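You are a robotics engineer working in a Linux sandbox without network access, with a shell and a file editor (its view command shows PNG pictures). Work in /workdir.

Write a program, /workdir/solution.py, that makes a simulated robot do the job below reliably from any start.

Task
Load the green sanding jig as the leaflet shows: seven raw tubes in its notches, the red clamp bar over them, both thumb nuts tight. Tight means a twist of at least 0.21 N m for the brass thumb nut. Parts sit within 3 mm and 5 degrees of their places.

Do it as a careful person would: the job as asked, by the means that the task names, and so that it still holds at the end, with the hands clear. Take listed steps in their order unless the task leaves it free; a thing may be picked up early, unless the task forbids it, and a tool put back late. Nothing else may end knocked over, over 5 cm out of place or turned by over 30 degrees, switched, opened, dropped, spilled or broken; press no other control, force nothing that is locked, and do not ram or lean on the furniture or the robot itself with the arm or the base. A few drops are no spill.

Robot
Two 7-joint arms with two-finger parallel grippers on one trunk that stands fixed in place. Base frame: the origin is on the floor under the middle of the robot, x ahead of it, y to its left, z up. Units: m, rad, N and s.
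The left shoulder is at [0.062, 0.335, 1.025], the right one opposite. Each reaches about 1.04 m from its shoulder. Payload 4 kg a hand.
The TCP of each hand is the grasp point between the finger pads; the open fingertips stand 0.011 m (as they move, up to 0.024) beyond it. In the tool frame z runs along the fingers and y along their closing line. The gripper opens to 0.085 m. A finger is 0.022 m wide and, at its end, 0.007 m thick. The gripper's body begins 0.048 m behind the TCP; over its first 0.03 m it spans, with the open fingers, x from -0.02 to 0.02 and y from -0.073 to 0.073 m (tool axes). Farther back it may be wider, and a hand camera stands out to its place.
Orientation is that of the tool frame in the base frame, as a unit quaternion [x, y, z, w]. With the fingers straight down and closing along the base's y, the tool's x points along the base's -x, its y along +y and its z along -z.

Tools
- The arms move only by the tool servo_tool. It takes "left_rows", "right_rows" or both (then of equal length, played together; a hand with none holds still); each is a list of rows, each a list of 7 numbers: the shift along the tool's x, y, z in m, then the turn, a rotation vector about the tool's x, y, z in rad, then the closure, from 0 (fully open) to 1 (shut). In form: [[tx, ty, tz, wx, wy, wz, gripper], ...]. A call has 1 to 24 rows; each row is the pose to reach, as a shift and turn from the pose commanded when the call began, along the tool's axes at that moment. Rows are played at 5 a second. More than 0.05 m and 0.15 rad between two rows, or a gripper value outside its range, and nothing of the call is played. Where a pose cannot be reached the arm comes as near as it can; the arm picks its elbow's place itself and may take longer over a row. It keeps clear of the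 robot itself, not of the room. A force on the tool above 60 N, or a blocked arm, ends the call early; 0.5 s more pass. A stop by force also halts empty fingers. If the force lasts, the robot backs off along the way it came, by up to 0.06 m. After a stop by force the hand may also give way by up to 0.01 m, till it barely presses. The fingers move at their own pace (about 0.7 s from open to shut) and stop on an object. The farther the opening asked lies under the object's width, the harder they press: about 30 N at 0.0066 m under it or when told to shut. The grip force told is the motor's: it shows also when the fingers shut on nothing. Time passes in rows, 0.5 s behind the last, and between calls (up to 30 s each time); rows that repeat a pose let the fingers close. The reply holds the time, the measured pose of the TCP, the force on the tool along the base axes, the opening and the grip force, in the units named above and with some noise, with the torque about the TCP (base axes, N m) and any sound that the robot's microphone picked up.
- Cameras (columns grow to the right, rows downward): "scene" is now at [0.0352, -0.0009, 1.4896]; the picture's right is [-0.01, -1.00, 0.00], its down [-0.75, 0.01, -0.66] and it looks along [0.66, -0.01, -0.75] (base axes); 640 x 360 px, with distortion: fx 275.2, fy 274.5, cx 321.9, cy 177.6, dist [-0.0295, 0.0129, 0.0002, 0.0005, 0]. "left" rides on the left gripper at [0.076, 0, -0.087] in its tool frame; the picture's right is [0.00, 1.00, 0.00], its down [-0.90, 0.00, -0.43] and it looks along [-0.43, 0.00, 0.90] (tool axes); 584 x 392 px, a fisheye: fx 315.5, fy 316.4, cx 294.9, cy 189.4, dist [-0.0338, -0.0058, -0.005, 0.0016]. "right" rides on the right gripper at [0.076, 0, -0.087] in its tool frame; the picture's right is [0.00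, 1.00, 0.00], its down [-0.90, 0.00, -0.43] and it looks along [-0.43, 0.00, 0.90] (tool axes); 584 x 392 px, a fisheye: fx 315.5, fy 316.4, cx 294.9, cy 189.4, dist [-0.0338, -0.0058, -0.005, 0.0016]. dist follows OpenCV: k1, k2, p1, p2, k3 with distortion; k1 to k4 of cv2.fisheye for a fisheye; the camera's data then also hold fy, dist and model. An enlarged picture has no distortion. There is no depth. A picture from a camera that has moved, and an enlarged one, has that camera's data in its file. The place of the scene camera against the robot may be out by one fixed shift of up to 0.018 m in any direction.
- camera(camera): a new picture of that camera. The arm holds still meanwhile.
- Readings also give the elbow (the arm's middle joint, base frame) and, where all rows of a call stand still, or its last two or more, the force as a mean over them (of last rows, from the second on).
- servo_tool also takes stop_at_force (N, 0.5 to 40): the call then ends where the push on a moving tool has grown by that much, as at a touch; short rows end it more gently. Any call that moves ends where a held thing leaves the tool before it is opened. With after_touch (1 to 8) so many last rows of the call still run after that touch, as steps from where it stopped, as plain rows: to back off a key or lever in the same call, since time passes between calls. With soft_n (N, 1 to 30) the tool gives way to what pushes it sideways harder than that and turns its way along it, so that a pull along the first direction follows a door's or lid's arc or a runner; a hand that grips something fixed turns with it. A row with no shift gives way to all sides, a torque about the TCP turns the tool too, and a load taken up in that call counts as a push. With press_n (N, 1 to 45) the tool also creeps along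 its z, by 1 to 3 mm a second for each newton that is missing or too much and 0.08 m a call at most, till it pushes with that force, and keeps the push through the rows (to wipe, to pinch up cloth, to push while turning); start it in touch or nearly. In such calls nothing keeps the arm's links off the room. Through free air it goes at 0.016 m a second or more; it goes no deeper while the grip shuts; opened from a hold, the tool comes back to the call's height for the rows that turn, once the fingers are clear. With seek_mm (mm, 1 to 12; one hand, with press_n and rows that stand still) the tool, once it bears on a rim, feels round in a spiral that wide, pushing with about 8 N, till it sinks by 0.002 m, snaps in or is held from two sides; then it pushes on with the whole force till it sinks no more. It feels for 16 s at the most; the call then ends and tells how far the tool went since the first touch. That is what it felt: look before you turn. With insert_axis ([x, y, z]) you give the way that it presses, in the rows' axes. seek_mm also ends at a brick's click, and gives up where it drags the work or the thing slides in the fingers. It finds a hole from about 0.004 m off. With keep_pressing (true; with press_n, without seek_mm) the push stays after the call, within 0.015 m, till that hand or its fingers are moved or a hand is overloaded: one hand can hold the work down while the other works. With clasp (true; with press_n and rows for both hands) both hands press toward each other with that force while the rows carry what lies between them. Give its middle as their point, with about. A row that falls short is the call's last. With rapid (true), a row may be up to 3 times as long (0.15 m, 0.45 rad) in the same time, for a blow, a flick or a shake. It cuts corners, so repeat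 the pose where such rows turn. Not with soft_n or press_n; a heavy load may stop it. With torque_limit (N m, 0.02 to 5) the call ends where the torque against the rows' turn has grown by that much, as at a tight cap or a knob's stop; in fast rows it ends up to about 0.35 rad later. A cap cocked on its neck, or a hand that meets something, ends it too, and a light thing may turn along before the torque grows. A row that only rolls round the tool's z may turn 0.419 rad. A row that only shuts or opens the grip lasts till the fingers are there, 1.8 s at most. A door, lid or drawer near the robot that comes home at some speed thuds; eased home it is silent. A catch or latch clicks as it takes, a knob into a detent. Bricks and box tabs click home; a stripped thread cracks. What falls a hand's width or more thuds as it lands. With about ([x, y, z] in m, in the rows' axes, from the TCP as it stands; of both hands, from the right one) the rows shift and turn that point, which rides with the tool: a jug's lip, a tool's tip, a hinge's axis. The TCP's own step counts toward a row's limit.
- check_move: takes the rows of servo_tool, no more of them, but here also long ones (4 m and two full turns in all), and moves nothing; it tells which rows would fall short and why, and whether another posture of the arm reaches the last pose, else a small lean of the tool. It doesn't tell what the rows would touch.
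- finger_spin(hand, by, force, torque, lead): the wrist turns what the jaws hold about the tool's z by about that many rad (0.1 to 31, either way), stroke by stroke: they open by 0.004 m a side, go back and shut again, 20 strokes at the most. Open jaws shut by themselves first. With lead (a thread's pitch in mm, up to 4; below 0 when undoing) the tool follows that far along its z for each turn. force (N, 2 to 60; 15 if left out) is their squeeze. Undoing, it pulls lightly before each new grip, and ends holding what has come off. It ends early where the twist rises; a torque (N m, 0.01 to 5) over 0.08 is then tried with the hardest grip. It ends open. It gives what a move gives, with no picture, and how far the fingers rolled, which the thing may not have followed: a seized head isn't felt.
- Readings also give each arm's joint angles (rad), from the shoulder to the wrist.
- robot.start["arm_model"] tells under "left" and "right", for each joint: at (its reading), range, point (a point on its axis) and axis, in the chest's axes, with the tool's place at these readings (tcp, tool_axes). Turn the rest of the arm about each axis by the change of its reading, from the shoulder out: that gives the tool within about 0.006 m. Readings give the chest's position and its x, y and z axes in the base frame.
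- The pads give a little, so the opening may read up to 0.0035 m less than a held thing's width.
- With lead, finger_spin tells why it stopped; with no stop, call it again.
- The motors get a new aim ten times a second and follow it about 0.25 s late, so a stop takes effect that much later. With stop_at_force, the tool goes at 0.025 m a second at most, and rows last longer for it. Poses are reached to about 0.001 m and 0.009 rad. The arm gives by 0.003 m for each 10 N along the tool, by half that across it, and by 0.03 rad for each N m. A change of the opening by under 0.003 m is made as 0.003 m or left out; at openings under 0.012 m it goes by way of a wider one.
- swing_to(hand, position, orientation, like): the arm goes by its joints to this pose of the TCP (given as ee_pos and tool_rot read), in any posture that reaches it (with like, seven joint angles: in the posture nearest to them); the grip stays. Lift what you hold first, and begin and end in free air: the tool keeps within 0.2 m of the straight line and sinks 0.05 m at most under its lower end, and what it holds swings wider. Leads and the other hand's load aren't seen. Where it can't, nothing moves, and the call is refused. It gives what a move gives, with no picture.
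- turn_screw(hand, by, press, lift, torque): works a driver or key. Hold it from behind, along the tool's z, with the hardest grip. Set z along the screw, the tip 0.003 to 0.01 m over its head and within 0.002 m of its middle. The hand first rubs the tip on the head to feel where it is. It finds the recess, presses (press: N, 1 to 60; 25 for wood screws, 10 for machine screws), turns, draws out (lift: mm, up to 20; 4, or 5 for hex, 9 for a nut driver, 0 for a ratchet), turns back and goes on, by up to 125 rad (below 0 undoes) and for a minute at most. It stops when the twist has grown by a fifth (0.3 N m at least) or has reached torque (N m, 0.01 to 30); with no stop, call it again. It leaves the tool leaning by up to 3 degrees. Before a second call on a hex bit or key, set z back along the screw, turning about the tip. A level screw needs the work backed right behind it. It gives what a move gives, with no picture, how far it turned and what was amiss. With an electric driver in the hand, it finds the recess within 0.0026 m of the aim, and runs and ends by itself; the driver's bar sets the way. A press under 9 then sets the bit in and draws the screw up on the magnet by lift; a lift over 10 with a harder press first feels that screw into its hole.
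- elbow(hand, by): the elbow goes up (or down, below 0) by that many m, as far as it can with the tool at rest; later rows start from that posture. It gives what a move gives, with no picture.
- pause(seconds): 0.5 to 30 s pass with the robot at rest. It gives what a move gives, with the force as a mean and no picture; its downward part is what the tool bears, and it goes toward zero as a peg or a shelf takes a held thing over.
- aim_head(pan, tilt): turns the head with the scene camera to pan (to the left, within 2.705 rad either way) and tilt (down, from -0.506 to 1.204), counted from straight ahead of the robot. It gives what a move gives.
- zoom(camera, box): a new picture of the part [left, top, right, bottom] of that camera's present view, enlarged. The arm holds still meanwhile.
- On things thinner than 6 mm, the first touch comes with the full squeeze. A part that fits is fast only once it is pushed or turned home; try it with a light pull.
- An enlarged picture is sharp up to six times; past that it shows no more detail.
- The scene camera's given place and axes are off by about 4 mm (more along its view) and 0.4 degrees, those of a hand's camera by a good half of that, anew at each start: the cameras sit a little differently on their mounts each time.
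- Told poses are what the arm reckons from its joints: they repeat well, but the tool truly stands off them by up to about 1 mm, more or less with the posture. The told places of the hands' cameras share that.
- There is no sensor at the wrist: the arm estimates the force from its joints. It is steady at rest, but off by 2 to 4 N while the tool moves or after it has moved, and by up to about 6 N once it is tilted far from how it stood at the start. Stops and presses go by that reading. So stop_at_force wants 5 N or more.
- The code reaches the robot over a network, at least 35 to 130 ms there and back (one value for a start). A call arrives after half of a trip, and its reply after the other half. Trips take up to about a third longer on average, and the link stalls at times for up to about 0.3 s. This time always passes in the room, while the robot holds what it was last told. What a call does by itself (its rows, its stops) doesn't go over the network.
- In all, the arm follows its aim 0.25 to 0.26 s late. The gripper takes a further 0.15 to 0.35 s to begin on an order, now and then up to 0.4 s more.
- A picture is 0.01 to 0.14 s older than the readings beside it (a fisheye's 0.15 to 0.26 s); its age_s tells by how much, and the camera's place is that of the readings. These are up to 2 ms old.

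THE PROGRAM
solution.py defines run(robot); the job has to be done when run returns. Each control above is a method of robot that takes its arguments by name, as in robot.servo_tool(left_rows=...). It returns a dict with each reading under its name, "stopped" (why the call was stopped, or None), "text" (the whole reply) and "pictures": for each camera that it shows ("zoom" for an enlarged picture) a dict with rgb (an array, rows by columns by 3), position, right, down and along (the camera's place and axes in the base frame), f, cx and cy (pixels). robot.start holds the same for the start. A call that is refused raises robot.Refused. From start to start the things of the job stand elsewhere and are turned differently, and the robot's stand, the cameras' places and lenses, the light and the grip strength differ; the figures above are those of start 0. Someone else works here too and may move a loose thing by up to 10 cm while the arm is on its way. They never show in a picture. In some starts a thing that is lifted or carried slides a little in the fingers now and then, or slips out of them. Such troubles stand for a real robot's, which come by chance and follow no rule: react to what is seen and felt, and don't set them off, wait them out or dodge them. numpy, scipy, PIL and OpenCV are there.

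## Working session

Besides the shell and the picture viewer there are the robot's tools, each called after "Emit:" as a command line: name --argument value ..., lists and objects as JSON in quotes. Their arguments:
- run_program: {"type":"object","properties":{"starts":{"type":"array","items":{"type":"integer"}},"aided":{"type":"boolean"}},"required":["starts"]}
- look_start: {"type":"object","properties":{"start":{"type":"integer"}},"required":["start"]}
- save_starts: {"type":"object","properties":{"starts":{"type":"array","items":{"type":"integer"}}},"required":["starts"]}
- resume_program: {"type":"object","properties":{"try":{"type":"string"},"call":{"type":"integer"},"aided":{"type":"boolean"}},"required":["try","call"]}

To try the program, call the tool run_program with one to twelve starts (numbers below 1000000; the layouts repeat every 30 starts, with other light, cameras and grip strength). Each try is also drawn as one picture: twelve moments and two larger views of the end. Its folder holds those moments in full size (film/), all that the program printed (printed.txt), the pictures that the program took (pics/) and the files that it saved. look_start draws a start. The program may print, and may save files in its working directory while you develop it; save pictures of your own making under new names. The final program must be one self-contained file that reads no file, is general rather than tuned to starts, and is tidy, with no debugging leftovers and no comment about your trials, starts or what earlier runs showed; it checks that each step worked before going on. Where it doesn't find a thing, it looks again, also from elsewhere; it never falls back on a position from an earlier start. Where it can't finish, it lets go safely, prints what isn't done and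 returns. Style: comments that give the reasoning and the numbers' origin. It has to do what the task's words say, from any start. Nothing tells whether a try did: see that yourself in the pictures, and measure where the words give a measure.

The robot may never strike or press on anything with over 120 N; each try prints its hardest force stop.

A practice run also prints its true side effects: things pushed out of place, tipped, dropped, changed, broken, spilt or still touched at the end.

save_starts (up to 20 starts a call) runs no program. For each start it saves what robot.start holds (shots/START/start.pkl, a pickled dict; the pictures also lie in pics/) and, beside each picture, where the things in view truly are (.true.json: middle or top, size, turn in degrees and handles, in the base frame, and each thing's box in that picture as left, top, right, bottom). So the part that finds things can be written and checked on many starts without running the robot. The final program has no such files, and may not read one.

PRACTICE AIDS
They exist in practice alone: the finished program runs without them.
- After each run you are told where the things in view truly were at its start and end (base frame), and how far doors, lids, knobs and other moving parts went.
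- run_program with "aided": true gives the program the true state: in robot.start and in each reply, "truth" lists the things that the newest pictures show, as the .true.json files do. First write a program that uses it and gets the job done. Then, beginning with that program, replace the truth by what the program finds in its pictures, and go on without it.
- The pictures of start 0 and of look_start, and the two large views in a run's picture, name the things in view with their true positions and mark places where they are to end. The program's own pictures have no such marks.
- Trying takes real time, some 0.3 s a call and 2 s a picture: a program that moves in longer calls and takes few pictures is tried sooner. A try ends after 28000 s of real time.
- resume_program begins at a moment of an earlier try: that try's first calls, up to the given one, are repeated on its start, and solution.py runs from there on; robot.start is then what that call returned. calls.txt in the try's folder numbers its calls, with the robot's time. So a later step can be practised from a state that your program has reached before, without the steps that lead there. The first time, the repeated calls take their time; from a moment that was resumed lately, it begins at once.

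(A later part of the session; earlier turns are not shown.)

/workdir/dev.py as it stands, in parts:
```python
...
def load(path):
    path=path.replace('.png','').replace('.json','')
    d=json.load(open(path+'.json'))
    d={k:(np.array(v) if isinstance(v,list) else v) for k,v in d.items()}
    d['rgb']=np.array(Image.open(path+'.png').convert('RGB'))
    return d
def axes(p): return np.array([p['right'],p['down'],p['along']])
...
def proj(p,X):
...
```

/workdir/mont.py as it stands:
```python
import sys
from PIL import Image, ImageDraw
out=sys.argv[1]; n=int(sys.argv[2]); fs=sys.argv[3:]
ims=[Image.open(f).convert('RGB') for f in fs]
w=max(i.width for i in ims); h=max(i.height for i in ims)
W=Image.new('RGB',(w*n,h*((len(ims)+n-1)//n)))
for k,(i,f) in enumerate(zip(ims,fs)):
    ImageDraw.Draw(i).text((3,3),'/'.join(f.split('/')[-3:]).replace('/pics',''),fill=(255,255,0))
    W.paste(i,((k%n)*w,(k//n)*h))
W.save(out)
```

```bash
cd /workdir; cut -c1-260 runs/006_start2/printed.txt | head -44
```

```text
left [0.4  0.25 1.05] None err [-0.7  0.   0. ] [-0.0014 -0.0014 -0.0008] [-0.143  0.127 -0.421  1.721  0.052  1.3    1.283] [0.1099, 0.3431, 1.4421] 0.0853 [-0.5  0.6 -1.3] 
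left [0.42 0.25 1.05] None err [ 0.5 -0.7  0.1] [ 0.0006  0.0029 -0.004 ] [-0.106 -0.031 -0.375  1.922  0.08   0.965 -0.302] [0.044, 0.3339, 1.4449] 0.0853 [-2.1 -0.1 -1.5] 
right [ 0.45 -0.25  1.05] None err [ 0.3  0.  -0.2] [ 0.0014 -0.0014 -0.0006] [-0.407  0.321 -0.82   1.571  0.237  1.353  1.127] [0.1751, -0.3872, 1.4262] 0.0853 [-0.6 -1.  -0.9] 
right [ 0.45 -0.3   1.05] None err [-0.3 -0.2 -0.2] [-0.0003  0.0029  0.002 ] [-0.468  0.024 -0.571  1.873  0.052  0.955 -0.122] [0.063, -0.339, 1.4459] 0.0853 [-2.4 -0.9  1.3] 
right [0.6533 0.028  0.9389] None err [ 0.6 -0.3  0.3] [-0.0011  0.0005 -0.0043] [ 0.443  0.812 -0.456  1.152  0.745  1.    -1.061] [0.3371, -0.206, 1.3172] 0.0853 [-2.8 -1.5  2.6] 
right [ 0.5914 -0.0381  0.8604] None err [0.3 0.1 0.5] [ 0.0005 -0.0048  0.0061] [ 0.906  0.663  0.531  1.957  1.173 -0.229 -1.909] [0.226, -0.128, 1.3541] 0.0853 [-2.8 -1.5  1.6] 
right [0.6533 0.028  0.8589] None err [ 0.7 -0.6 -0.1] [ 0.0033  0.0044 -0.0054] [ 0.429  0.904 -0.457  1.253  0.867  0.857 -1.201] [0.362, -0.198, 1.287] 0.0853 [-2.9 -1.1  2. ] 
right [0.5859 0.028  0.8364] None err [-0.1 -0.3 -0.8] [-0.0053  0.0022  0.0019] [ 0.948  0.834  0.073  1.827  1.789  0.634 -2.539] [0.246, -0.08, 1.3072] 0.0853 [-4.7 -0.3  1.2] 
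right [0.6629 0.0053 0.9189] None err [-0.4 -0.2  0.9] [ 0.0029 -0.0055 -0.0017] [-0.021  0.958 -1.014  1.272  0.895  0.888 -0.218] [0.4011, -0.3449, 1.2711] 0.0853 [-2.8 -0.3  1.4] 
right [ 0.685  -0.0037  0.9189] None err [ 0.   0.  -0.1] [ 0.0009  0.0017 -0.0003] [-0.016  1.216 -1.274  0.782  0.778  1.333  0.878] [0.4521, -0.346, 1.176] 0.0853 [-1.4 -0.8  0.3] 
right [ 0.625  -0.0741  0.8845] None err [ 0.4  0.4 -0.2] [-0.0015  0.0031  0.0004] [-0.438  1.307 -1.419  1.328  0.752  0.995  0.888] [0.422, -0.5108, 1.1401] 0.0853 [-1.9 -0.9 -1.4] 
right [0.6547 0.0186 0.9189] None err [-0.3 -0.4  0.5] [-0.0019  0.0013  0.002 ] [ 0.269  0.817 -0.62   1.286  0.808  0.846 -0.792] [0.355, -0.256, 1.316] 0.0853 [-3.1  0.2  1.1] 
right [ 0.6195 -0.0171  0.9116] None err [ 0.  -0.3 -0.5] [ 0.     -0.006  -0.0005] [ 0.387  0.77  -0.387  1.257  0.541  0.984 -1.728] [0.3321, -0.226, 1.3289] 0.0853 [-3.3 -1.1  1.4] 
right [0.5849 0.004  0.923 ] None err [-0.3  0.8  0.1] [0.0014 0.0042 0.002 ] [ 0.436  0.876 -0.323  0.935  0.248  1.363 -2.267] [0.3539, -0.199, 1.2961] 0.0853 [-1.  -2.2  1.6] 
right [0.5381 0.028  0.9044] None err [-0.   0.3 -0.7] [-0.0011  0.0009 -0.0062] [ 0.44   0.726 -0.543  1.431  0.716  0.969 -1.223] [0.3129, -0.2179, 1.342] 0.0853 [-2.8 -2.3  1.1] 
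right [ 0.5883 -0.24    0.9089] None err [ 0.9 -0.6  0.7] [ 0.0011 -0.0015  0.0043] [-0.173  0.506 -0.548  1.874  0.805  0.517 -0.909] [0.2572, -0.371, 1.394] 0.0853 [-1.8  0.3  1.2] 
right [ 0.5021 -0.13    0.759 ] None err [ 2.9 -1.7 15.2] [-0.0346 -0.0311 -0.0075] [ 1.662  1.546  1.157  2.414  0.188 -0.737 -1.698] [0.0311, 0.0899, 1.0288] 0.0864 [-5.7 -3.7 31.2] 
right [ 0.55 -0.1   0.9 ] None err [  1.7  -2.2 -15.9] [0.0332 0.0306 0.0091] [ 0.419  0.639 -0.134  1.524  0.264  0.902 -1.171] [0.2909, -0.233, 1.363] 0.0853 [-1.8 -0.2 -0.3] 
right [ 0.62   -0.0464  0.7653] None err [-6.  -8.2 11.8] [-0.0135  0.0378  0.0112] [ 0.726  1.405  0.302  0.377  0.178  1.759 -2.162] [0.3749, -0.059, 1.092] 0.0856 [-19.3 -17.2  24. ] 
right [ 0.55 -0.1   0.9 ] None err [  0.8   7.5 -14.4] [ 0.0112 -0.0412 -0.0163] [ 0.515  0.62  -0.063  1.566  0.302  0.843 -1.271] [0.275, -0.2151, 1.368] 0.0853 [-1.8 -1.2  1.3] 
right [ 0.45 -0.3   1.05] None err [ 0.6 -0.5 -1.1] [0.0059 0.0009 0.0009] [-0.042  0.012 -0.129  1.887  0.024  0.948 -0.096] [0.0639, -0.3358, 1.4461] 0.0853 [-3.7 -2.7 -0.1] 
left [0.6533 0.028  0.9389] None err [ 1.1  1.6 -0. ] [ 0.005  -0.0015  0.0052] [ 0.408  0.712 -0.311  1.307  0.616  0.862 -0.958] [0.3129, 0.2259, 1.3441] 0.0853 [-2.9  0.6 -0.8] 
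left [0.5914 0.0941 0.8604] None err [-0.2  0.1 -0.9] [-0.0016  0.0002 -0.003 ] [ 0.625  0.593  0.288  2.037  0.798 -0.199 -1.368] [0.2548, 0.1959, 1.3729] 0.0853 [-1.4  1.1  0. ] 
left [0.6533 0.028  0.8589] None err [0.5 0.2 0.9] [-0.0009  0.0005  0.0039] [ 0.497  0.791 -0.141  1.405  0.574  0.651 -0.993] [0.325, 0.1918, 1.3208] 0.0853 [-2.3 -1.7 -1. ] 
left [0.5859 0.028  0.8364] None err [0.2 0.  0. ] [-0.0036 -0.0005 -0.0017] [ 1.48   1.08   1.063  2.002  0.579 -0.237 -1.663] [0.1032, -0.0411, 1.2179] 0.0853 [-4.2  0.1 -0.8] 
left [0.6629 0.0507 0.9189] None err [-0.  -0.3 -0.4] [0.0027 0.0037 0.0046] [ 0.695  0.747  0.63   1.393  2.286 -0.873 -2.135] [0.286, 0.1499, 1.331] 0.0853 [-2.8  0.8 -1.2] 
left [0.685  0.0597 0.9189] None err [-0.1 -0.4  0.5] [ 0.0036 -0.004  -0.0057] [ 0.38   0.937  0.419  0.913  2.353 -1.349 -1.51 ] [0.379, 0.209, 1.272] 0.0853 [-2.1  0.6 -1.3] 
left [0.625  0.1301 0.8845] None err [-0.1 -0.5  0.2] [-0.0017  0.001   0.0019] [ 0.134  0.838  0.246  1.381  2.164 -1.203 -1.037] [0.372, 0.294, 1.3051] 0.0853 [-1.   1.6 -2.7] 
left [0.6547 0.0374 0.9189] None err [-0.4  0.4 -0.5] [-0.0046  0.0003 -0.0013] [ 1.051  0.871  1.079  1.454  2.142 -0.887 -2.637] [0.2291, 0.0519, 1.292] 0.0853 [-0.6  1.3 -1.2] 
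left [0.6195 0.0731 0.9116] None err [ 16.2 -16.4   3.3] [ 0.1326 -0.0954 -0.5302] [ 1.143  1.349  1.868  1.449  1.597 -1.553 -3.063] [0.243, -0.0392, 1.112] 0.0853 [-2.3  0.2  0.1] 
left [0.5849 0.052  0.923 ] None err [51.   5.1 -7.6] [ 0.2045 -0.3422 -1.2867] [ 1.141  1.346  1.866  1.449  1.599 -1.553 -3.061] [0.244, -0.039, 1.113] 0.0853 [-2.6 -0.2  0.3] 
left [0.5381 0.028  0.9044] None err [ 0.6  0.  -0.4] [-0.002  -0.001  -0.0003] [ 1.349  1.368  1.918  1.618  1.7   -1.616 -2.819] [0.164, -0.0701, 1.104] 0.0853 [-1.8  0.4  0.3] 
left [0.6583 0.28   0.8089] None err [-0.3  0.2 -0.1] [-0.0028  0.0005  0.0035] [ 0.846  1.484  1.723  1.796  1.33  -1.445 -2.183] [0.348, 0.024, 1.055] 0.0853 [-2.7  1.3 -1.9] 
left [0.5283 0.22   0.7889] None err [ 0.1  0.6 -0.9] [ 0.0052 -0.0015 -0.005 ] [ 1.162  1.518  1.742  2.197  1.333 -1.452 -2.087] [0.238, -0.0511, 1.0411] 0.0853 [-1.3  1.5 -1. ] 
left [0.6  0.27 0.8 ] None err [-0.4  0.2  0.1] [-0.0027 -0.0033  0.0008] [ 1.107  1.843  1.593  2.407  0.45  -1.449 -1.913] [0.2508, -0.026, 0.9059] 0.0853 [-4.6  1.8 -1. ] 
left [0.56 0.3  0.8 ] None err [0.6 0.2 0.5] [ 0.002 -0.004  0.   ] [ 0.763  1.429  1.71   1.667  1.724 -1.691 -2.218] [0.3701, 0.0498, 1.078] 0.0853 [-1.9 -0.6 -0.5] 
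left [0.56 0.3  0.78] None err [-0.6 -0.1 -0.6] [ 0.002  0.006 -0.   ] [ 0.763  1.457  1.676  1.674  1.702 -1.665 -2.22 ] [0.3711, 0.05, 1.066] 0.0853 [-0.4 -0.7 -0.1] 
left [0.56 0.3  0.78] None err [ 0.6 -0.5  0.6] [-0.004 -0.    -0.002] [ 0.761  1.452  1.676  1.676  1.698 -1.663 -2.215] [0.3711, 0.05, 1.0679] 0.0853 [-1.6  0.1 -0.5] 
left [0.5606 0.2995 0.7406] stopped in row 16 (left hand): the force on the tool changed by as much as was asked; the commanded pose now lies on the row's line, as far along as the tool got err [-0.3 -0.2 17. ] [-0.002  0.     0.002] [ 0.761  1.487  1.644  1.6
[0.5603 0.2993 0.7576]
[0.5603 0.2993 0.7576] [-1.9  1.3  1.2]
left [0.5603 0.2993 0.7976] None err [ 0.1 -0.1 -0.9] [ 0.002 -0.     0.   ] [ 0.763  1.428  1.695  1.667  1.724 -1.681 -2.218] [0.371, 0.0509, 1.079] 0.0853 [-2.3  1.  -2.3] 
left [0.56 0.16 0.8 ] None err [ 0.   0.4 -0.2] [-0.002  0.     0.004] [ 0.99   1.438  1.702  1.56   1.703 -1.703 -2.557] [0.3, -0.0119, 1.0742] 0.0305 [-1.   0.1 -1. ] 
left [0.56 0.16 0.78] None err [-1.4 -0.4  0.7] [ 0.002 -0.004 -0.004] [ 0.998  1.463  1.676  1.58   1.679 -1.67  -2.546] [0.2971, -0.015, 1.064] 0.0305 [-5.5 -0.3  3. ] 
```

View /workdir/runs/006_start2/film.png

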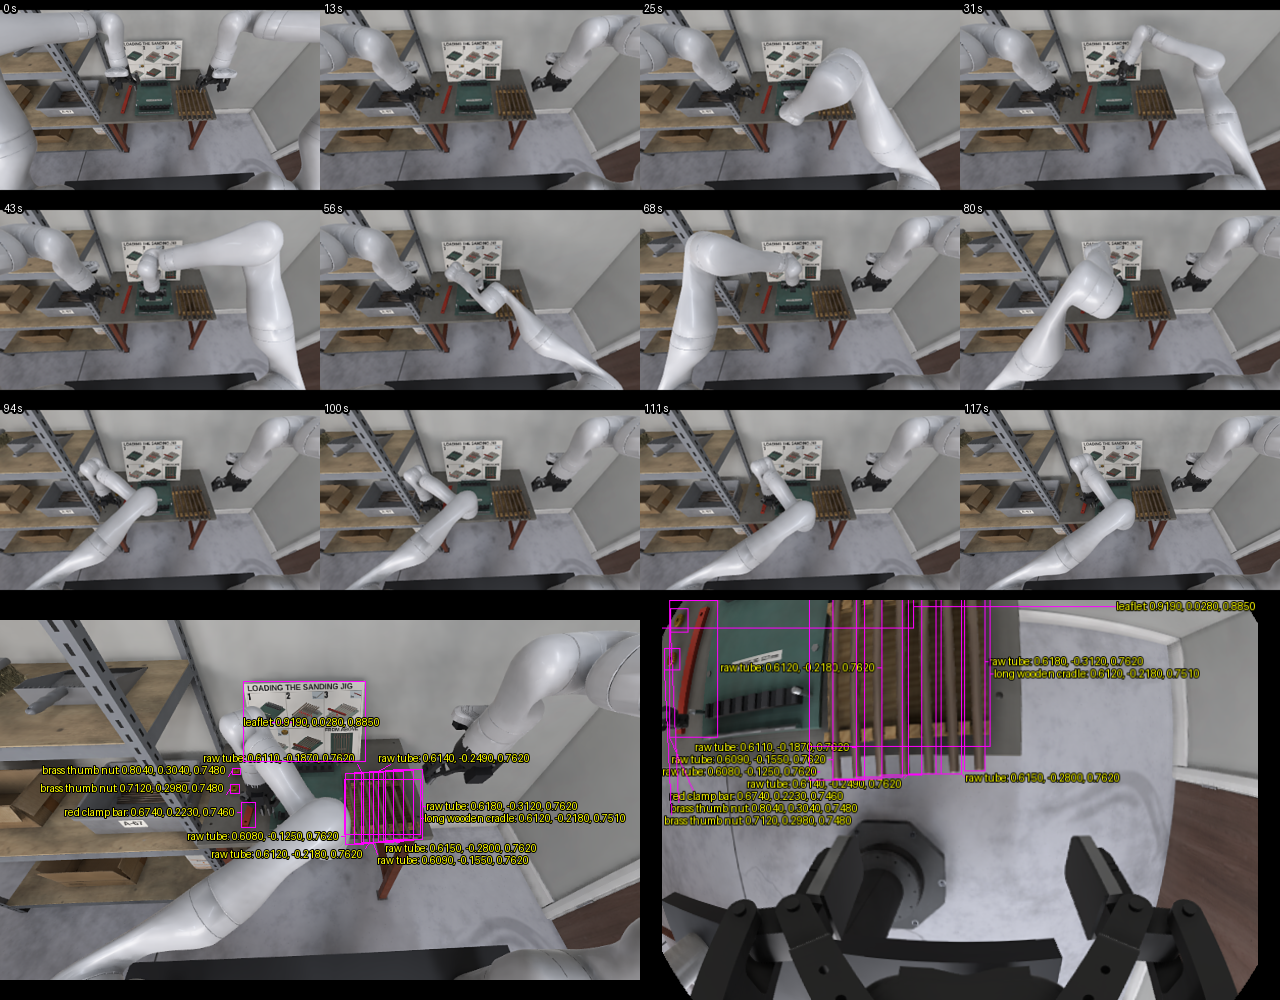

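```bash
cd /workdir; ls runs/006_start2/pics/*zoom.png | wc -l; F=($(ls runs/006_start2/pics/*zoom.png)); python3 mont.py tmp/m.png 3 ${F[11]} ${F[12]} ${F[13]} ${F[25]} ${F[26]} ${F[27]} ${F[28]} ${F[1]} ${F[6]}
```

```text
29
```

View /workdir/tmp/m.png

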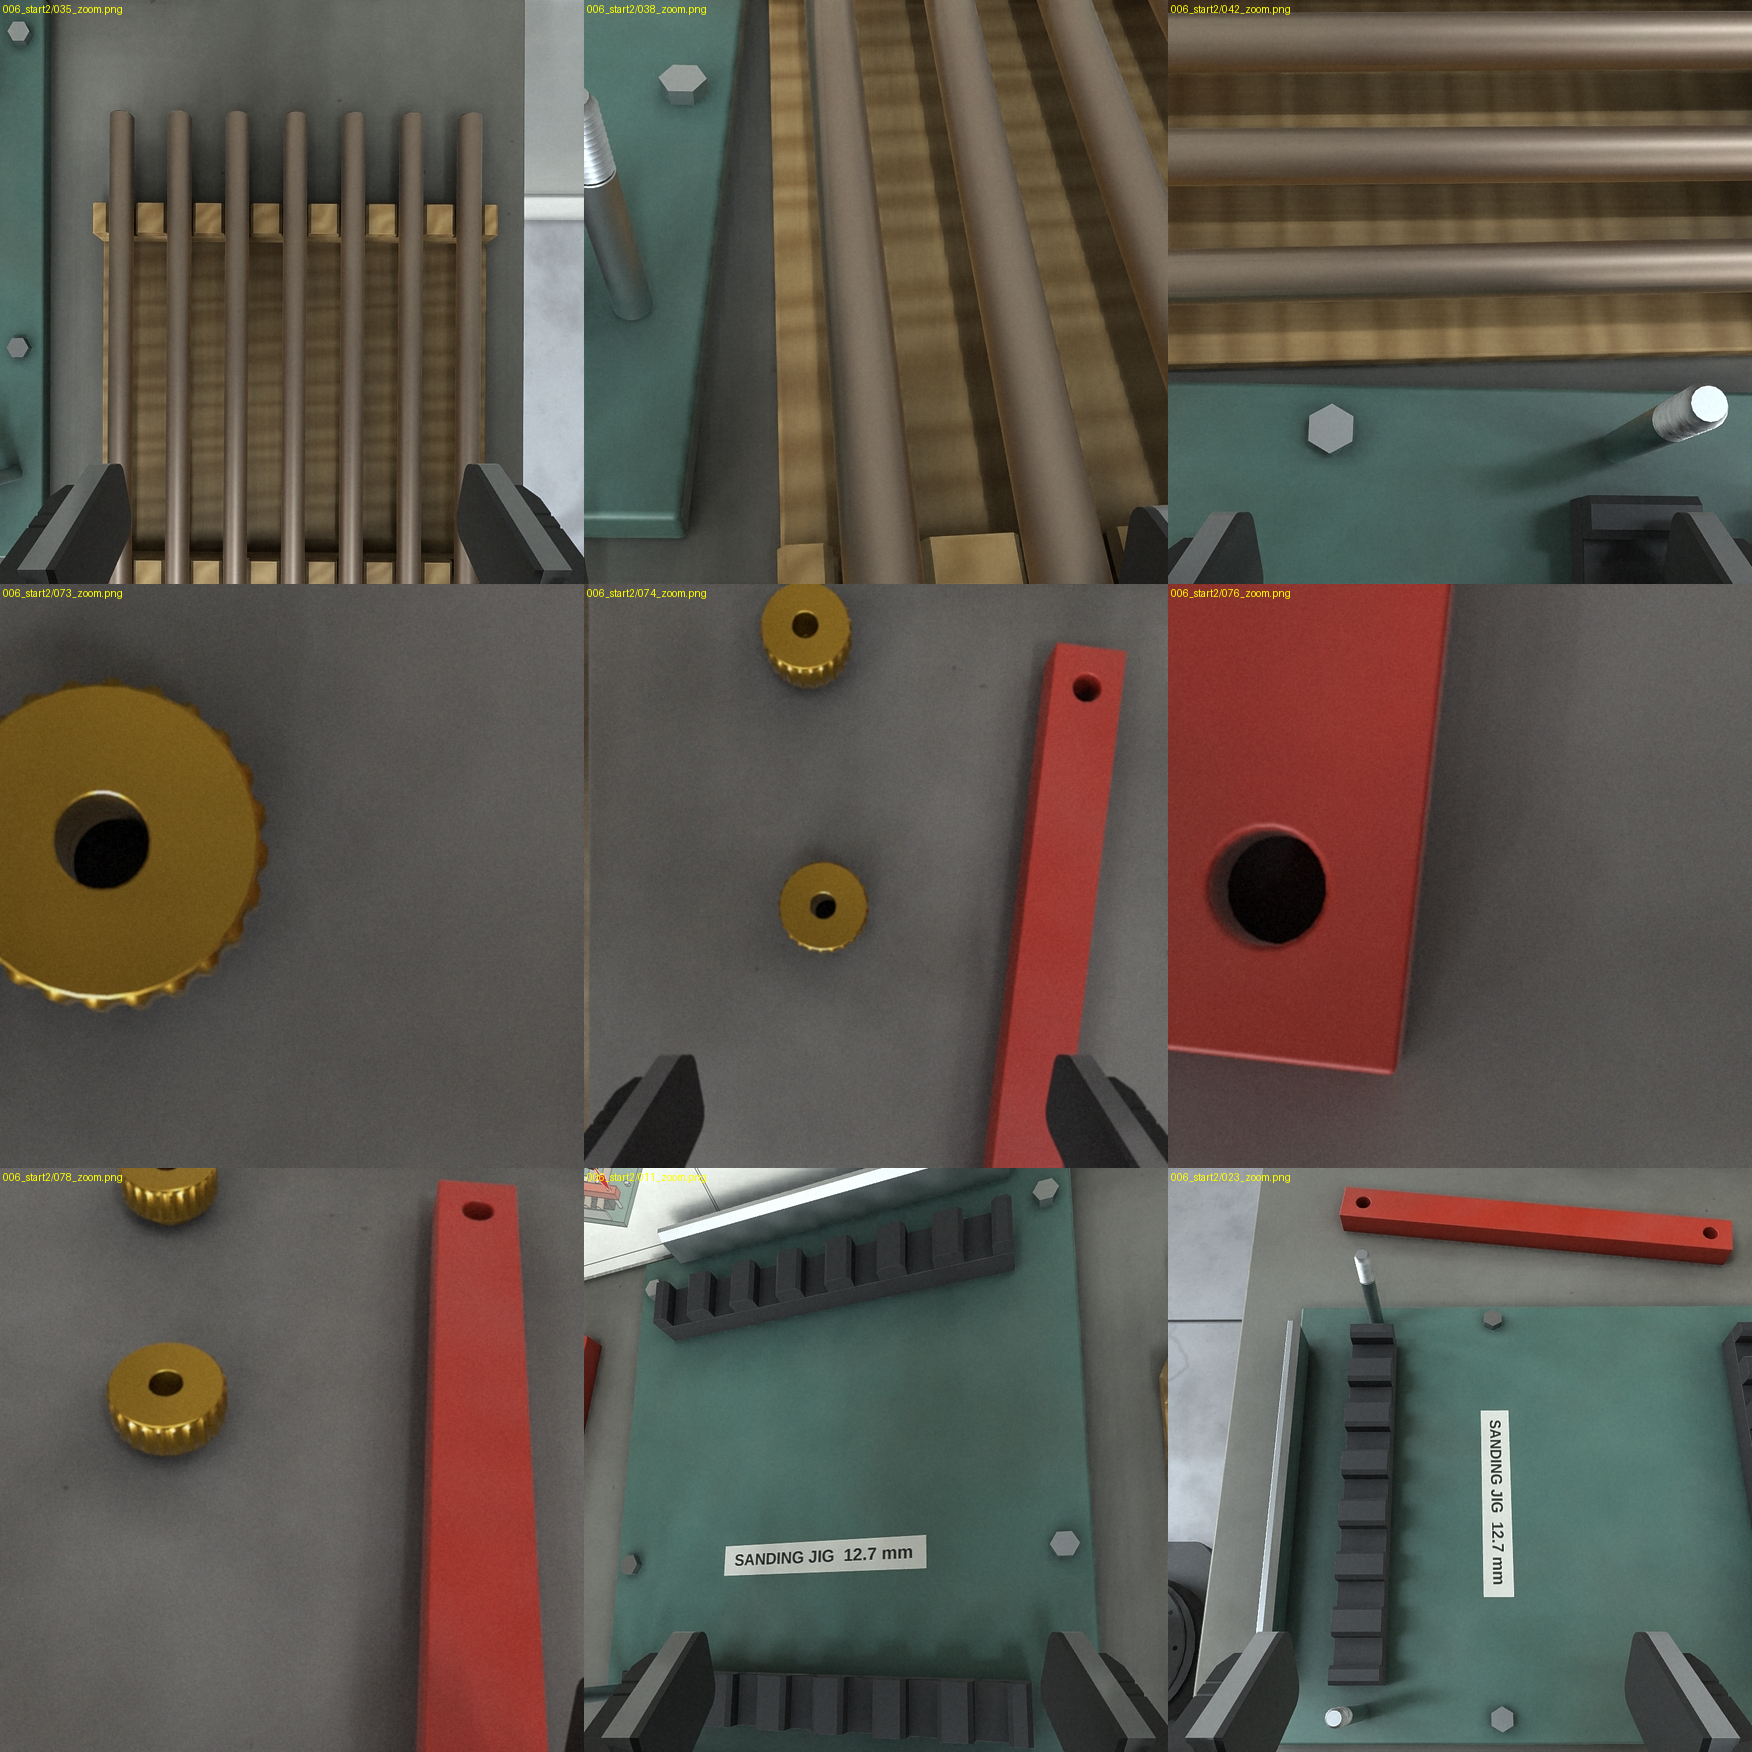

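```bash
cd /workdir; cat > t_kin.py <<'EOF'
import pickle,re,numpy as np
from scipy.spatial.transform import Rotation as Rot
S=pickle.load(open('shots/2/start.pkl','rb'))
print(S['arm_model']['left']['at'])
def fk(side,q):
    m=S['arm_model'][side]; R=np.eye(3); t=np.array(S['chest position'])
    P=[];A=[]
    for i in range(7):
        a=np.array(m['axis'][i]);a/=np.linalg.norm(a);p=np.array(m['point'][i])
        P.append(R@p+t);A.append(R@a)
        Q=Rot.from_rotvec(a*(q[i]-m['at'][i])).as_matrix()
        t=t+R@(p-Q@p);R=R@Q
    return R@m['tcp']+t,R@np.array(m['tool_axes']).T,np.array(P),np.array(A)
last={s:np.array(S[s+'_joint angles']) for s in('left','right')}
for l in open('runs/006_start2/printed.txt'):
    w=l.split()
    if w and w[0] in last and 'None' in l:
        v=[np.array([float(x) for x in g.replace(',',' ').split()]) for g in re.findall(r'\[(.*?)\]',l)]
        s=w[0];q1=v[3];q=last[s].copy()
        p0,R0,_,_=fk(s,q);p1,R1,P1,_=fk(s,q1)
        rv=Rot.from_matrix(R1@R0.T).as_rotvec()
        for k in range(1,61):
            f=min(k/55,1);pt=p0+(p1-p0)*f;Rt=Rot.from_rotvec(rv*f).as_matrix()@R0
            p,R,P,A=fk(s,q)
            J=np.vstack([np.cross(A,p-P).T,A.T])
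            e=np.r_[pt-p,Rot.from_matrix(Rt@R.T).as_rotvec()]
            q+=J.T@np.linalg.solve(J@J.T+1e-5*np.eye(6),e)
        _,_,P,_=fk(s,q)
        print(s,np.round((p1-v[0]-v[1]/1000)*1000,1),'elbow err',np.round(P[3]-P1[3],3),np.round(q-q1,2), 'q6',q1[5])
        last[s]=q1
_,_,P,_=fk('left',np.zeros(7));print(P)
EOF
python3 t_kin.py | head -50;  python3 t_kin.py | tail -7
```

```text
[-0.05899, 0.55903, -0.7011, 1.37253, 0.35954, 1.33657, 2.49058]
left [ 0.3 -0.8  0.7] elbow err [ 0.  0. -0.] [-0.  0. -0. -0.  0.  0. -0.] q6 1.3
left [-0.4 -0.  -0.7] elbow err [-0. -0.  0.] [-0.02  0.   -0.02 -0.   -0.   -0.    0.  ] q6 0.965
right [-0.1 -0.6 -0.2] elbow err [ 0.001 -0.002 -0.001] [-0.01  0.01 -0.02 -0.    0.01  0.   -0.01] q6 1.353
right [-0.9  0.1 -0.1] elbow err [ 0. -0. -0.] [-0.03  0.   -0.03 -0.    0.    0.   -0.  ] q6 0.955
right [-0.5  0.8 -0.6] elbow err [-0.002  0.002  0.001] [ 0.01 -0.    0.02  0.   -0.02 -0.01  0.01] q6 1.0
right [-0.2 -0.8 -0.2] elbow err [ 0.009 -0.017  0.005] [-0.07 -0.02 -0.1  -0.   -0.11  0.06  0.14] q6 -0.229
right [-0.4 -0.6 -0.3] elbow err [ 0.003 -0.003 -0.002] [-0.01  0.01 -0.03 -0.    0.02  0.01 -0.01] q6 0.857
right [0.1 0.7 0.1] elbow err [ 0.008 -0.007  0.   ] [-0.03  0.   -0.05 -0.    0.01  0.03  0.01] q6 0.634
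right [ 0.4 -0.5 -0.5] elbow err [-0.012  0.014  0.017] [ 0.04 -0.05  0.13  0.   -0.13 -0.06  0.07] q6 0.888
right [-0.4  0.5  0.6] elbow err [ 0.001 -0.001 -0.003] [-0.    0.01 -0.03 -0.    0.03  0.01 -0.01] q6 1.333
right [-0.5  0.1  0.3] elbow err [-0.001  0.001  0.003] [ 0.   -0.01  0.01  0.   -0.02 -0.01  0.01] q6 0.995
right [-0.6  0.6 -0.4] elbow err [-0.  0.  0.] [ 0. -0.  0.  0. -0. -0.  0.] q6 0.846
right [-0.1 -0.7 -1.1] elbow err [ 0. -0. -0.] [-0.  0. -0. -0.  0.  0. -0.] q6 0.984
right [ 0.2  0.4 -0.2] elbow err [-0.001  0.001  0.   ] [ 0.   -0.    0.01  0.   -0.01 -0.    0.  ] q6 1.363
right [-0.1 -0.1  0. ] elbow err [ 0.001 -0.001 -0.001] [-0.01  0.   -0.01 -0.    0.01  0.   -0.01] q6 0.969
right [ 0.6 -0.5  0.1] elbow err [-0.001  0.001  0.   ] [ 0.01 -0.    0.01  0.   -0.01 -0.    0.01] q6 0.517
right [ 0.2 -0.1 -0.1] elbow err [ 0.34  -0.213  0.19 ] [-1.06 -0.45 -1.47 -0.04  2.14  2.18 -1.43] q6 -0.737
right [ 0.  -0.5 -0.2] elbow err [-0.002  0.003  0.   ] [ 0.01 -0.    0.02  0.   -0.02 -0.    0.01] q6 0.902
right [ 0.5  1.  -0.9] elbow err [ 0.001 -0.001  0.   ] [-0.   -0.   -0.02 -0.    0.02  0.   -0.  ] q6 1.759
right [-0.5  0.5 -0.5] elbow err [-0.001  0.001  0.   ] [ 0.01 -0.    0.01  0.   -0.01 -0.    0.01] q6 0.843
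right [-0.8 -0.  -1. ] elbow err [ 0. -0. -0.] [-0.  0. -0. -0.  0.  0. -0.] q6 0.948
left [0.6 0.5 0.5] elbow err [-0.001 -0.002  0.001] [ 0.01 -0.    0.01  0.   -0.01 -0.    0.01] q6 0.862
left [-0.2 -0.   0.4] elbow err [0.002 0.004 0.001] [-0.02 -0.   -0.03 -0.   -0.05  0.01  0.06] q6 -0.199
left [0.6 0.2 0.1] elbow err [ 0.013  0.019 -0.004] [-0.07  0.02 -0.14 -0.    0.14  0.04 -0.09] q6 0.651
left [ 0.1 -0.2  0.2] elbow err [-0.004 -0.004 -0.007] [ 0.01  0.02  0.03  0.    0.08 -0.02 -0.09] q6 -0.237
left [-0.4 -0.6 -0.1] elbow err [-0.003 -0.013 -0.006] [ 0.04  0.02  0.08  0.   -0.07 -0.04  0.04] q6 -0.873
left [-0.2  0.3  0.2] elbow err [0.    0.002 0.   ] [-0.   -0.   -0.01 -0.    0.01  0.   -0.  ] q6 -1.349
left [-0.2 -0.5  0.1] elbow err [ 0.    -0.004 -0.001] [ 0.01  0.    0.03  0.   -0.02 -0.01  0.01] q6 -1.203
left [-0.3 -0.5 -0.6] elbow err [0.008 0.033 0.026] [-0.08 -0.08 -0.2  -0.    0.19  0.11 -0.11] q6 -0.887
left [ 0.2  0.1 -0.3] elbow err [-0.024  0.066  0.158] [-0.03 -0.41 -0.64 -0.    0.55  0.54 -0.15] q6 -1.553
left [ 0.2  0.8 -0.3] elbow err [ 0. -0. -0.] [-0.  0.  0. -0. -0. -0. -0.] q6 -1.553
left [ 0.1  0.8 -0.2] elbow err [-0.001  0.     0.001] [ 0.   -0.   -0.    0.    0.    0.01 -0.  ] q6 -1.616
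left [ 0.3  0.7 -0.1] elbow err [ 0.     0.    -0.001] [-0.  0.  0. -0. -0. -0. -0.] q6 -1.445
left [0.4 0.3 0.2] elbow err [ 0.     0.    -0.001] [-0.  0.  0. -0. -0. -0. -0.] q6 -1.452
left [ 0.4 -0.5  0.2] elbow err [ 0.001 -0.002  0.007] [-0.   -0.02 -0.02 -0.   -0.    0.01  0.02] q6 -1.449
left [ 0.3 -0.2  0.4] elbow err [ 0.004  0.001 -0.022] [-0.01  0.05  0.06 -0.   -0.05 -0.07  0.01] q6 -1.691
left [-0.4  0.1 -0.1] elbow err [ 0.    -0.    -0.002] [-0.    0.01  0.01 -0.   -0.01 -0.01  0.  ] q6 -1.665
left [0.2 0.7 0.6] elbow err [ 0. -0. -0.] [-0.  0.  0. -0. -0. -0.  0.] q6 -1.663
left [ 0.1 -0.4 -0.1] elbow err [-0.  0.  0.] [ 0. -0. -0.  0.  0.  0. -0.] q6 -1.681
left [ 0.1 -0.4 -0.2] elbow err [ 0. -0. -0.] [-0.  0.  0. -0. -0. -0.  0.] q6 -1.703
left [ 0.3  0.3 -0.3] elbow err [ 0.    -0.    -0.002] [-0.    0.01  0.01 -0.   -0.01 -0.01  0.  ] q6 -1.67
left [ 0.5  0.4 -0.5] elbow err [ 0. -0. -0.] [-0.  0.  0. -0. -0. -0.  0.] q6 -1.674
left [ 0.4  0.9 -0.1] elbow err [ 0. -0. -0.] [-0.  0.  0. -0. -0. -0.  0.] q6 -1.717
left [-0.1  0.3 -0.7] elbow err [ 0.    -0.    -0.002] [-0.    0.    0.01 -0.   -0.   -0.01  0.  ] q6 -1.688
left [-0.1 -0.7 -0.5] elbow err [-0.     0.     0.002] [ 0.   -0.   -0.01  0.    0.    0.01 -0.  ] q6 -1.669
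left [ 0.1 -0.4  0. ] elbow err [ 0. -0. -0.] [-0.  0.  0. -0. -0. -0.  0.] q6 -1.669
left [-0.1  0.1 -0.2] elbow err [ 0.    -0.    -0.002] [-0.    0.    0.01 -0.   -0.   -0.01  0.  ] q6 -1.712
[[0.06       0.33       0.8963    ]
 [0.06001888 0.33540829 1.0247    ]
[[0.06       0.33       0.8963    ]
 [0.06001888 0.33540829 1.0247    ]
 [0.05998552 0.34174824 1.23511334]
 [0.0600139  0.33539683 1.44546875]
 [0.06001726 0.32897326 1.65386428]
 [0.06001103 0.32883251 1.75983367]
 [0.05997663 0.3286942  1.92733399]]
```

```bash
cd /workdir; cat > t_ba.py <<'EOF'
from dev import *
from scipy.spatial.transform import Rotation as Rot
from scipy.optimize import least_squares
import pickle
F=sorted(glob.glob('runs/006_start2/pics/*zoom.png'))
views=[(load(f),0) for f in F[:11]]+[(load(f),1) for f in F[14:25]]
views+=[(load(f'runs/005_start2/pics/{i:03d}_zoom'),0) for i in (9,12,15,19,22)]
def corr(p,m):
    A=axes(p); q=dict(p); q['position']=p['position']+m[:3]@A
    B=Rot.from_rotvec(m[3:]).as_matrix().T@A
    q['right'],q['down'],q['along']=B
    return q
def poly(c,n=4):
    X=[];N=[];T=[]
    for a,b in zip(c,np.roll(c,-1,0)):
        t=(b-a)/np.linalg.norm(b-a); k=max(2,int(round(np.linalg.norm(b-a)/0.01))) if n is None else n
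        for f in (np.arange(k)+1)/(k+1):
            X.append(a+(b-a)*f);T.append(t);N.append(np.cross(t,[0,0,1]))
    return np.array(X),np.array(N),np.array(T)
def model(g):
    out=[]
    for k in range(4):
        c=g[3*k:3*k+3]; a=np.radians(30+60*np.arange(6))
        out.append(poly(c+g[12]*np.stack([np.cos(a),np.sin(a),0*a],1),2))
    c=g[13:16]; u=np.array([np.cos(g[18]),np.sin(g[18]),0]);v=np.cross([0,0,1],u)
    cs=np.array([c+sx*g[16]*u+sy*g[17]*v for sx,sy in((-1,-1),(1,-1),(1,1),(-1,1))])
    out.append(poly(cs,6))
    return out
g=np.array([.647,-.087,.754, .822,-.087,.754, .822,.143,.754, .647,.143,.754, .006, .647,.028,.7502,.008,.054,0])
def sample(p,img,P):
    uv=proj(p,P).astype(np.float32); s=uv.shape[:-1]
    uv=uv.reshape(s[0],-1,2)
    return cv2.remap(img,uv[...,0],uv[...,1],cv2.INTER_LINEAR,borderValue=np.nan).reshape(s)
def prof(p,img,X,N,T,r):
    t=np.arange(-r,r+1e-6,0.0001)
    P=X[:,None,None]+t[None,:,None,None]*N[:,None,None]+np.array([-.0006,0,.0006])[None,None,:,None]*T[:,None,None]
    v=sample(p,img,P).mean(2)
    from scipy.ndimage import gaussian_filter1d
    return t,-gaussian_filter1d(v,2,axis=1,order=1,mode='nearest')
M=np.zeros((2,6))
for it in range(4):
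    obs=[]
    for vi,(p0,h) in enumerate(views):
        p=corr(p0,M[h]); img=np.log(p['rgb'][...,0].astype(np.float32)+8)
        for k,(X,N,T) in enumerate(model(g)):
            c=(X-p['position'])@axes(p).T; 
            if (c[:,1]/c[:,2]>0.125).any() and ((abs(c[:,0]/c[:,2])>0.28).any()): continue
            r=0.006 if it==0 else 0.002
            t,G=prof(p,img,X,N,T,r*1.5)
            if np.isnan(G).any(): continue
            s=np.arange(-r,r,0.0002); D=np.stack(np.meshgrid(s,s),-1).reshape(-1,2)
            idx=np.clip(np.round((D@N[:,:2].T-t[0])/0.0001).astype(int),0,len(t)-1)
            if it==0:
                sc=[np.nanmean(sample(p,img,(X-N*0.0006+np.r_[d,0])[None])-sample(p,img,(X+N*0.0006+np.r_[d,0])[None])) for d in D[::1]]
                d=D[np.nanargmax(sc)]
            else: d=np.zeros(2)
            Xs=X+np.r_[d,0]
            t,G=prof(p,img,Xs,N,T,0.001)
            i=np.clip(G.argmax(1),1,len(t)-2);j=np.arange(len(X));a,b,c=G[j,i-1],G[j,i],G[j,i+1]
            tt=t[i]+0.0001*np.clip(0.5*(a-c)/(a-2*b+c-1e-12),-1,1)
            E=Xs+tt[:,None]*N
            m=np.cross(E-p['position'],T);m/=np.linalg.norm(m,axis=1)[:,None]
            ok=(b>0.012)&(G.argmax(1)==i)
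            obs.append((vi,k,ok,m@axes(p).T))
    def res(x,full=False):
        gg=x[:19];MM=x[19:].reshape(2,6);mod=model(gg);out=[]
        for vi,k,ok,m in obs:
            p=corr(views[vi][0],MM[views[vi][1]])
            out.append((((mod[k][0]-p['position'])@axes(p).T)*m).sum(1)[ok]*1000)
        return out if full else np.concatenate(out)
    s=least_squares(res,np.r_[g,M.ravel()],loss='soft_l1',f_scale=0.3,x_scale=0.001)
    g=s.x[:19];M=s.x[19:].reshape(2,6)
    print(it,len(obs),np.sqrt(np.mean(s.fun**2)),np.median(abs(s.fun)))
np.set_printoptions(suppress=True,linewidth=150)
print(np.round(g*1000,2));print(np.round(M*1000,2))
r=res(s.x,True)
for vi in range(len(views)):
    print(vi,[(k,round(float(np.sqrt(np.mean(e**2))),2)) for (v,k,_,_),e in zip(obs,r) if v==vi and len(e)])
pickle.dump(M,open('tmp/M.pkl','wb'))
EOF
time python3 t_ba.py
```

```text
0 67 0.3619444066319941 0.2122556022212791
1 79 0.3364520208419026 0.214403282738862
2 79 0.3385419978870319 0.21399785936927762
3 79 0.3380736915146013 0.21272566967563133
[645.88 -88.24 755.79 821.61 -88.65 755.1  821.99 144.44 755.11 646.03 144.11 756.2    6.24 645.95  27.97 752.43   8.2   55.28  -0.44]
[[ 0.11  1.49 -6.36  0.31 -2.3   0.88]
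 [ 0.78 -0.61 -0.67 -3.65 -2.5   2.76]]
0 [(1, 0.24), (2, 0.21), (4, 0.19)]
1 [(0, 0.38), (1, 0.22), (2, 0.28), (3, 0.36), (4, 0.38)]
2 [(1, 0.58), (2, 0.56), (4, 0.42)]
3 [(0, 0.41), (1, 0.12), (2, 0.17), (3, 0.39), (4, 0.43)]
4 [(2, 0.19), (3, 0.2), (4, 0.23)]
5 [(2, 0.52), (3, 0.6), (4, 0.45)]
6 [(0, 0.49), (3, 0.24), (4, 0.43)]
7 [(1, 0.15), (2, 0.24), (3, 0.1), (4, 0.12)]
8 [(0, 0.1), (4, 0.11)]
9 [(0, 0.35), (3, 0.37), (4, 0.44)]
10 [(0, 0.09), (3, 0.28), (4, 0.19)]
11 [(1, 0.57), (2, 0.4), (4, 0.39)]
12 [(0, 0.25), (1, 0.25), (3, 0.25), (4, 0.24)]
13 [(1, 0.22), (2, 0.12), (4, 0.21)]
14 [(0, 0.19), (1, 0.44), (2, 0.29), (4, 0.14)]
15 [(0, 0.26), (1, 0.29), (4, 0.28)]
16 [(0, 0.43), (1, 0.54), (4, 0.41)]
17 [(0, 0.13), (3, 0.25), (4, 0.28)]
18 [(0, 0.22), (1, 0.26), (2, 0.22), (4, 0.25)]
19 [(2, 0.3), (3, 0.41), (4, 0.52)]
20 [(2, 0.51), (3, 0.31), (4, 0.41)]
21 [(0, 0.33), (3, 0.56), (4, 0.48)]
22 [(0, 0.18), (1, 0.28), (2, 0.18), (3, 0.21), (4, 0.14)]
23 []
24 []
25 [(1, 0.6)]
26 []
real	0m16.185s
user	0m17.446s
sys	0m0.178s
```

```bash
cd /workdir; python3 -c "
from dev import *
import pickle
from scipy.spatial.transform import Rotation as Rot
np.set_printoptions(suppress=True,linewidth=150)
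for i in range(0,30,3):
    s=pickle.load(open(f'shots/{i}/start.pkl','rb'))
    o=[]
    for h in ('left','right'):
        R=Rot.from_quat(s[h+'_tool_rot']);p=s['pictures'][h]
        o+=[np.round(1000*R.inv().apply(p['position']-s[h+'_ee_pos']),1),np.round(R.inv().apply(p['along']),4)]
    print(i,*o)
"; python3 -c "
from PIL import Image
W=Image.new('RGB',(1500,1200))
for k,i in enumerate([2,5,17,29,10,22]):
    for j,h in enumerate(['left','right']):
        im=Image.open(f'/workdir/shots/{i}/pics/000_{h}.png').crop((110,215,485,315)).resize((750,200),Image.LANCZOS)
        W.paste(im,(750*j,200*k))
W.save('/workdir/tmp/m.png')
"
```

```text
0 [ 75.9  -0.5 -86.7] [-0.4305  0.0008  0.9027] [ 74.4  -0.4 -87.8] [-0.4296 -0.0011  0.9031]
3 [ 75.2   0.1 -86.7] [-0.4302 -0.0001  0.9027] [ 76.4   1.3 -88.1] [-0.4306 -0.0003  0.9025]
6 [ 75.5  -0.3 -86.6] [-0.4327 -0.0001  0.9016] [ 74.5   0.4 -87.9] [-0.4325  0.0003  0.9016]
9 [ 75.6  -0.7 -86.8] [-0.4299  0.0006  0.9029] [ 74.3  -0.1 -88. ] [-0.4299  0.0004  0.9029]
12 [ 76.2   0.3 -86.8] [-0.4299  0.0009  0.9029] [ 76.4  -1.4 -88.1] [-0.4305  0.0002  0.9026]
15 [ 76.3   0.2 -86.7] [-0.4303 -0.0002  0.9027] [ 75.9  -1.1 -87.7] [-0.43   -0.0003  0.9029]
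18 [ 75.4  -0.2 -86.7] [-0.431  -0.0008  0.9023] [ 74.9   1.1 -88. ] [-0.4305  0.0008  0.9025]
21 [ 76.3  -0.5 -86.4] [-0.4299  0.      0.9029] [ 74.8   0.7 -88.1] [-0.4303 -0.0001  0.9027]
24 [ 76.   -0.4 -86.7] [-0.4293  0.0026  0.9031] [ 75.2  -0.9 -88.2] [-0.4306  0.0013  0.9025]
27 [ 76.    0.  -86.7] [-0.4305  0.      0.9026] [ 75.1  -1.1 -87.8] [-0.431   0.0009  0.9023]
```

View /workdir/tmp/m.png

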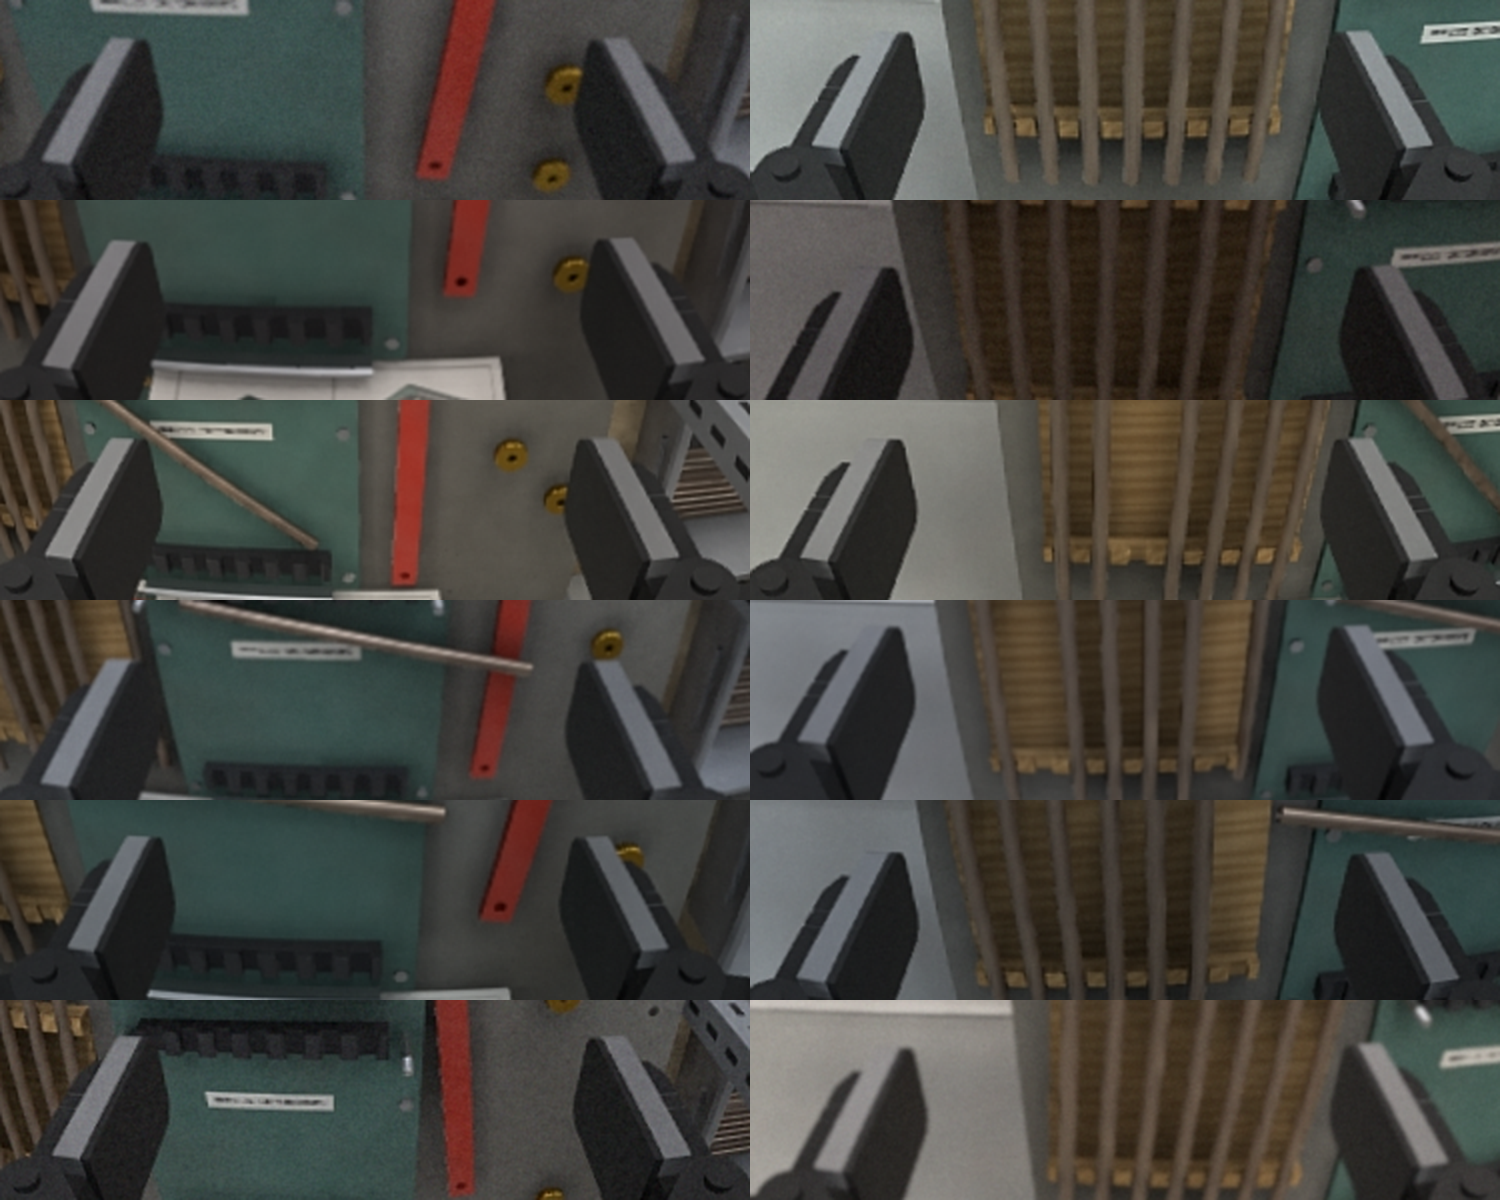

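```bash
cd /workdir; cat > t1.py <<'EOF'
from dev import *
import re
from scipy.spatial.transform import Rotation as Rot
np.set_printoptions(suppress=True,linewidth=150)
L=[l for l in open('runs/006_start2/printed.txt')]
P=[]
for l in L:
    w=l.split()
    if w and w[0] in ('left','right') and 'None' in l:
        v=[np.array([float(x) for x in g.replace(',',' ').split()]) for g in re.findall(r'\[(.*?)\]',l)]
        P.append((w[0],v[0]+v[1]/1000))
C=np.array([[0,1,0],[-0.9027,0,-0.4303],[-0.4303,0,0.9027]])
for f in sorted(glob.glob('runs/006_start2/pics/*zoom.png')):
    p=load(f); R=axes(p).T@C
    t=p['position']-R@[0.076,0,-0.087]
    k=np.argmin([np.linalg.norm(t-x[1]) for x in P])
    print(P[k][0],np.round(1000*R.T@(p['position']-P[k][1]),1), np.round(1000*(t-P[k][1]),1))
EOF
python3 t1.py
```

```text
right [ 77.2  -0.2 -87.2] [1.  0.2 0.7]
right [ 77.1  -0.5 -86.9] [1.  0.4 0.7]
right [ 77.3  -0.1 -87.4] [1.  0.1 0.9]
left [ 76.4  -0.4 -86.4] [ 0.7  0.4 -0. ]
right [ 77.1   0.6 -86.8] [1.2 0.4 0.3]
right [ 76.5   1.5 -87.3] [1.5 0.3 0.5]
right [ 76.6   0.9 -87.2] [0.9 0.3 0.5]
right [ 77.1  -0.2 -86.9] [0.9 0.5 0.4]
right [ 76.4  -1.3 -87.2] [1.1 0.6 0.6]
right [ 75.5  -1.2 -87.9] [1.2 0.5 0.9]
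left [ 76.5  -0.5 -87.7] [0.3 0.5 0.9]
right [ 77.2  -0.4 -87.1] [1.1 0.4 0.6]
right [ 77.1  -0.4 -86.5] [1.  0.4 0.7]
right [ 75.8  -1.3 -88.3] [1.3 0.9 0.9]
left [ 75.9   0.2 -87.4] [-0.2 -0.2  0.3]
left [ 75.7   0.4 -86.8] [-0.2 -0.5 -0.2]
right [ 75.8  -0.2 -87.4] [-0.3  0.2  0.3]
left [ 75.8   0.5 -86.8] [ 0.1 -0.5 -0.3]
left [ 75.9   0.2 -86.9] [-0.2 -0.1 -0.1]
left [ 75.9  -0.4 -86.7] [ 0.4 -0.1 -0.3]
left [ 75.8  -0.1 -86.7] [ 0.1 -0.  -0.4]
left [ 75.6   0.2 -86.6] [-0.2 -0.1 -0.5]
left [ 75.8  -0.1 -86.8] [-0.1  0.  -0.3]
left [ 76.2  -0.4 -87.1] [0.  0.4 0. ]
left [ 75.6   0.2 -86.8] [-0.3 -0.2 -0.4]
left [ 75.6   0.1 -86.6] [-0.2 -0.1 -0.5]
left [ 75.6   0.  -86.6] [-0.2 -0.  -0.5]
left [ 75.8   0.4 -86.7] [-0.  -0.4 -0.4]
left [ 75.6   0.4 -86.8] [-0.  -0.4 -0.4]
```

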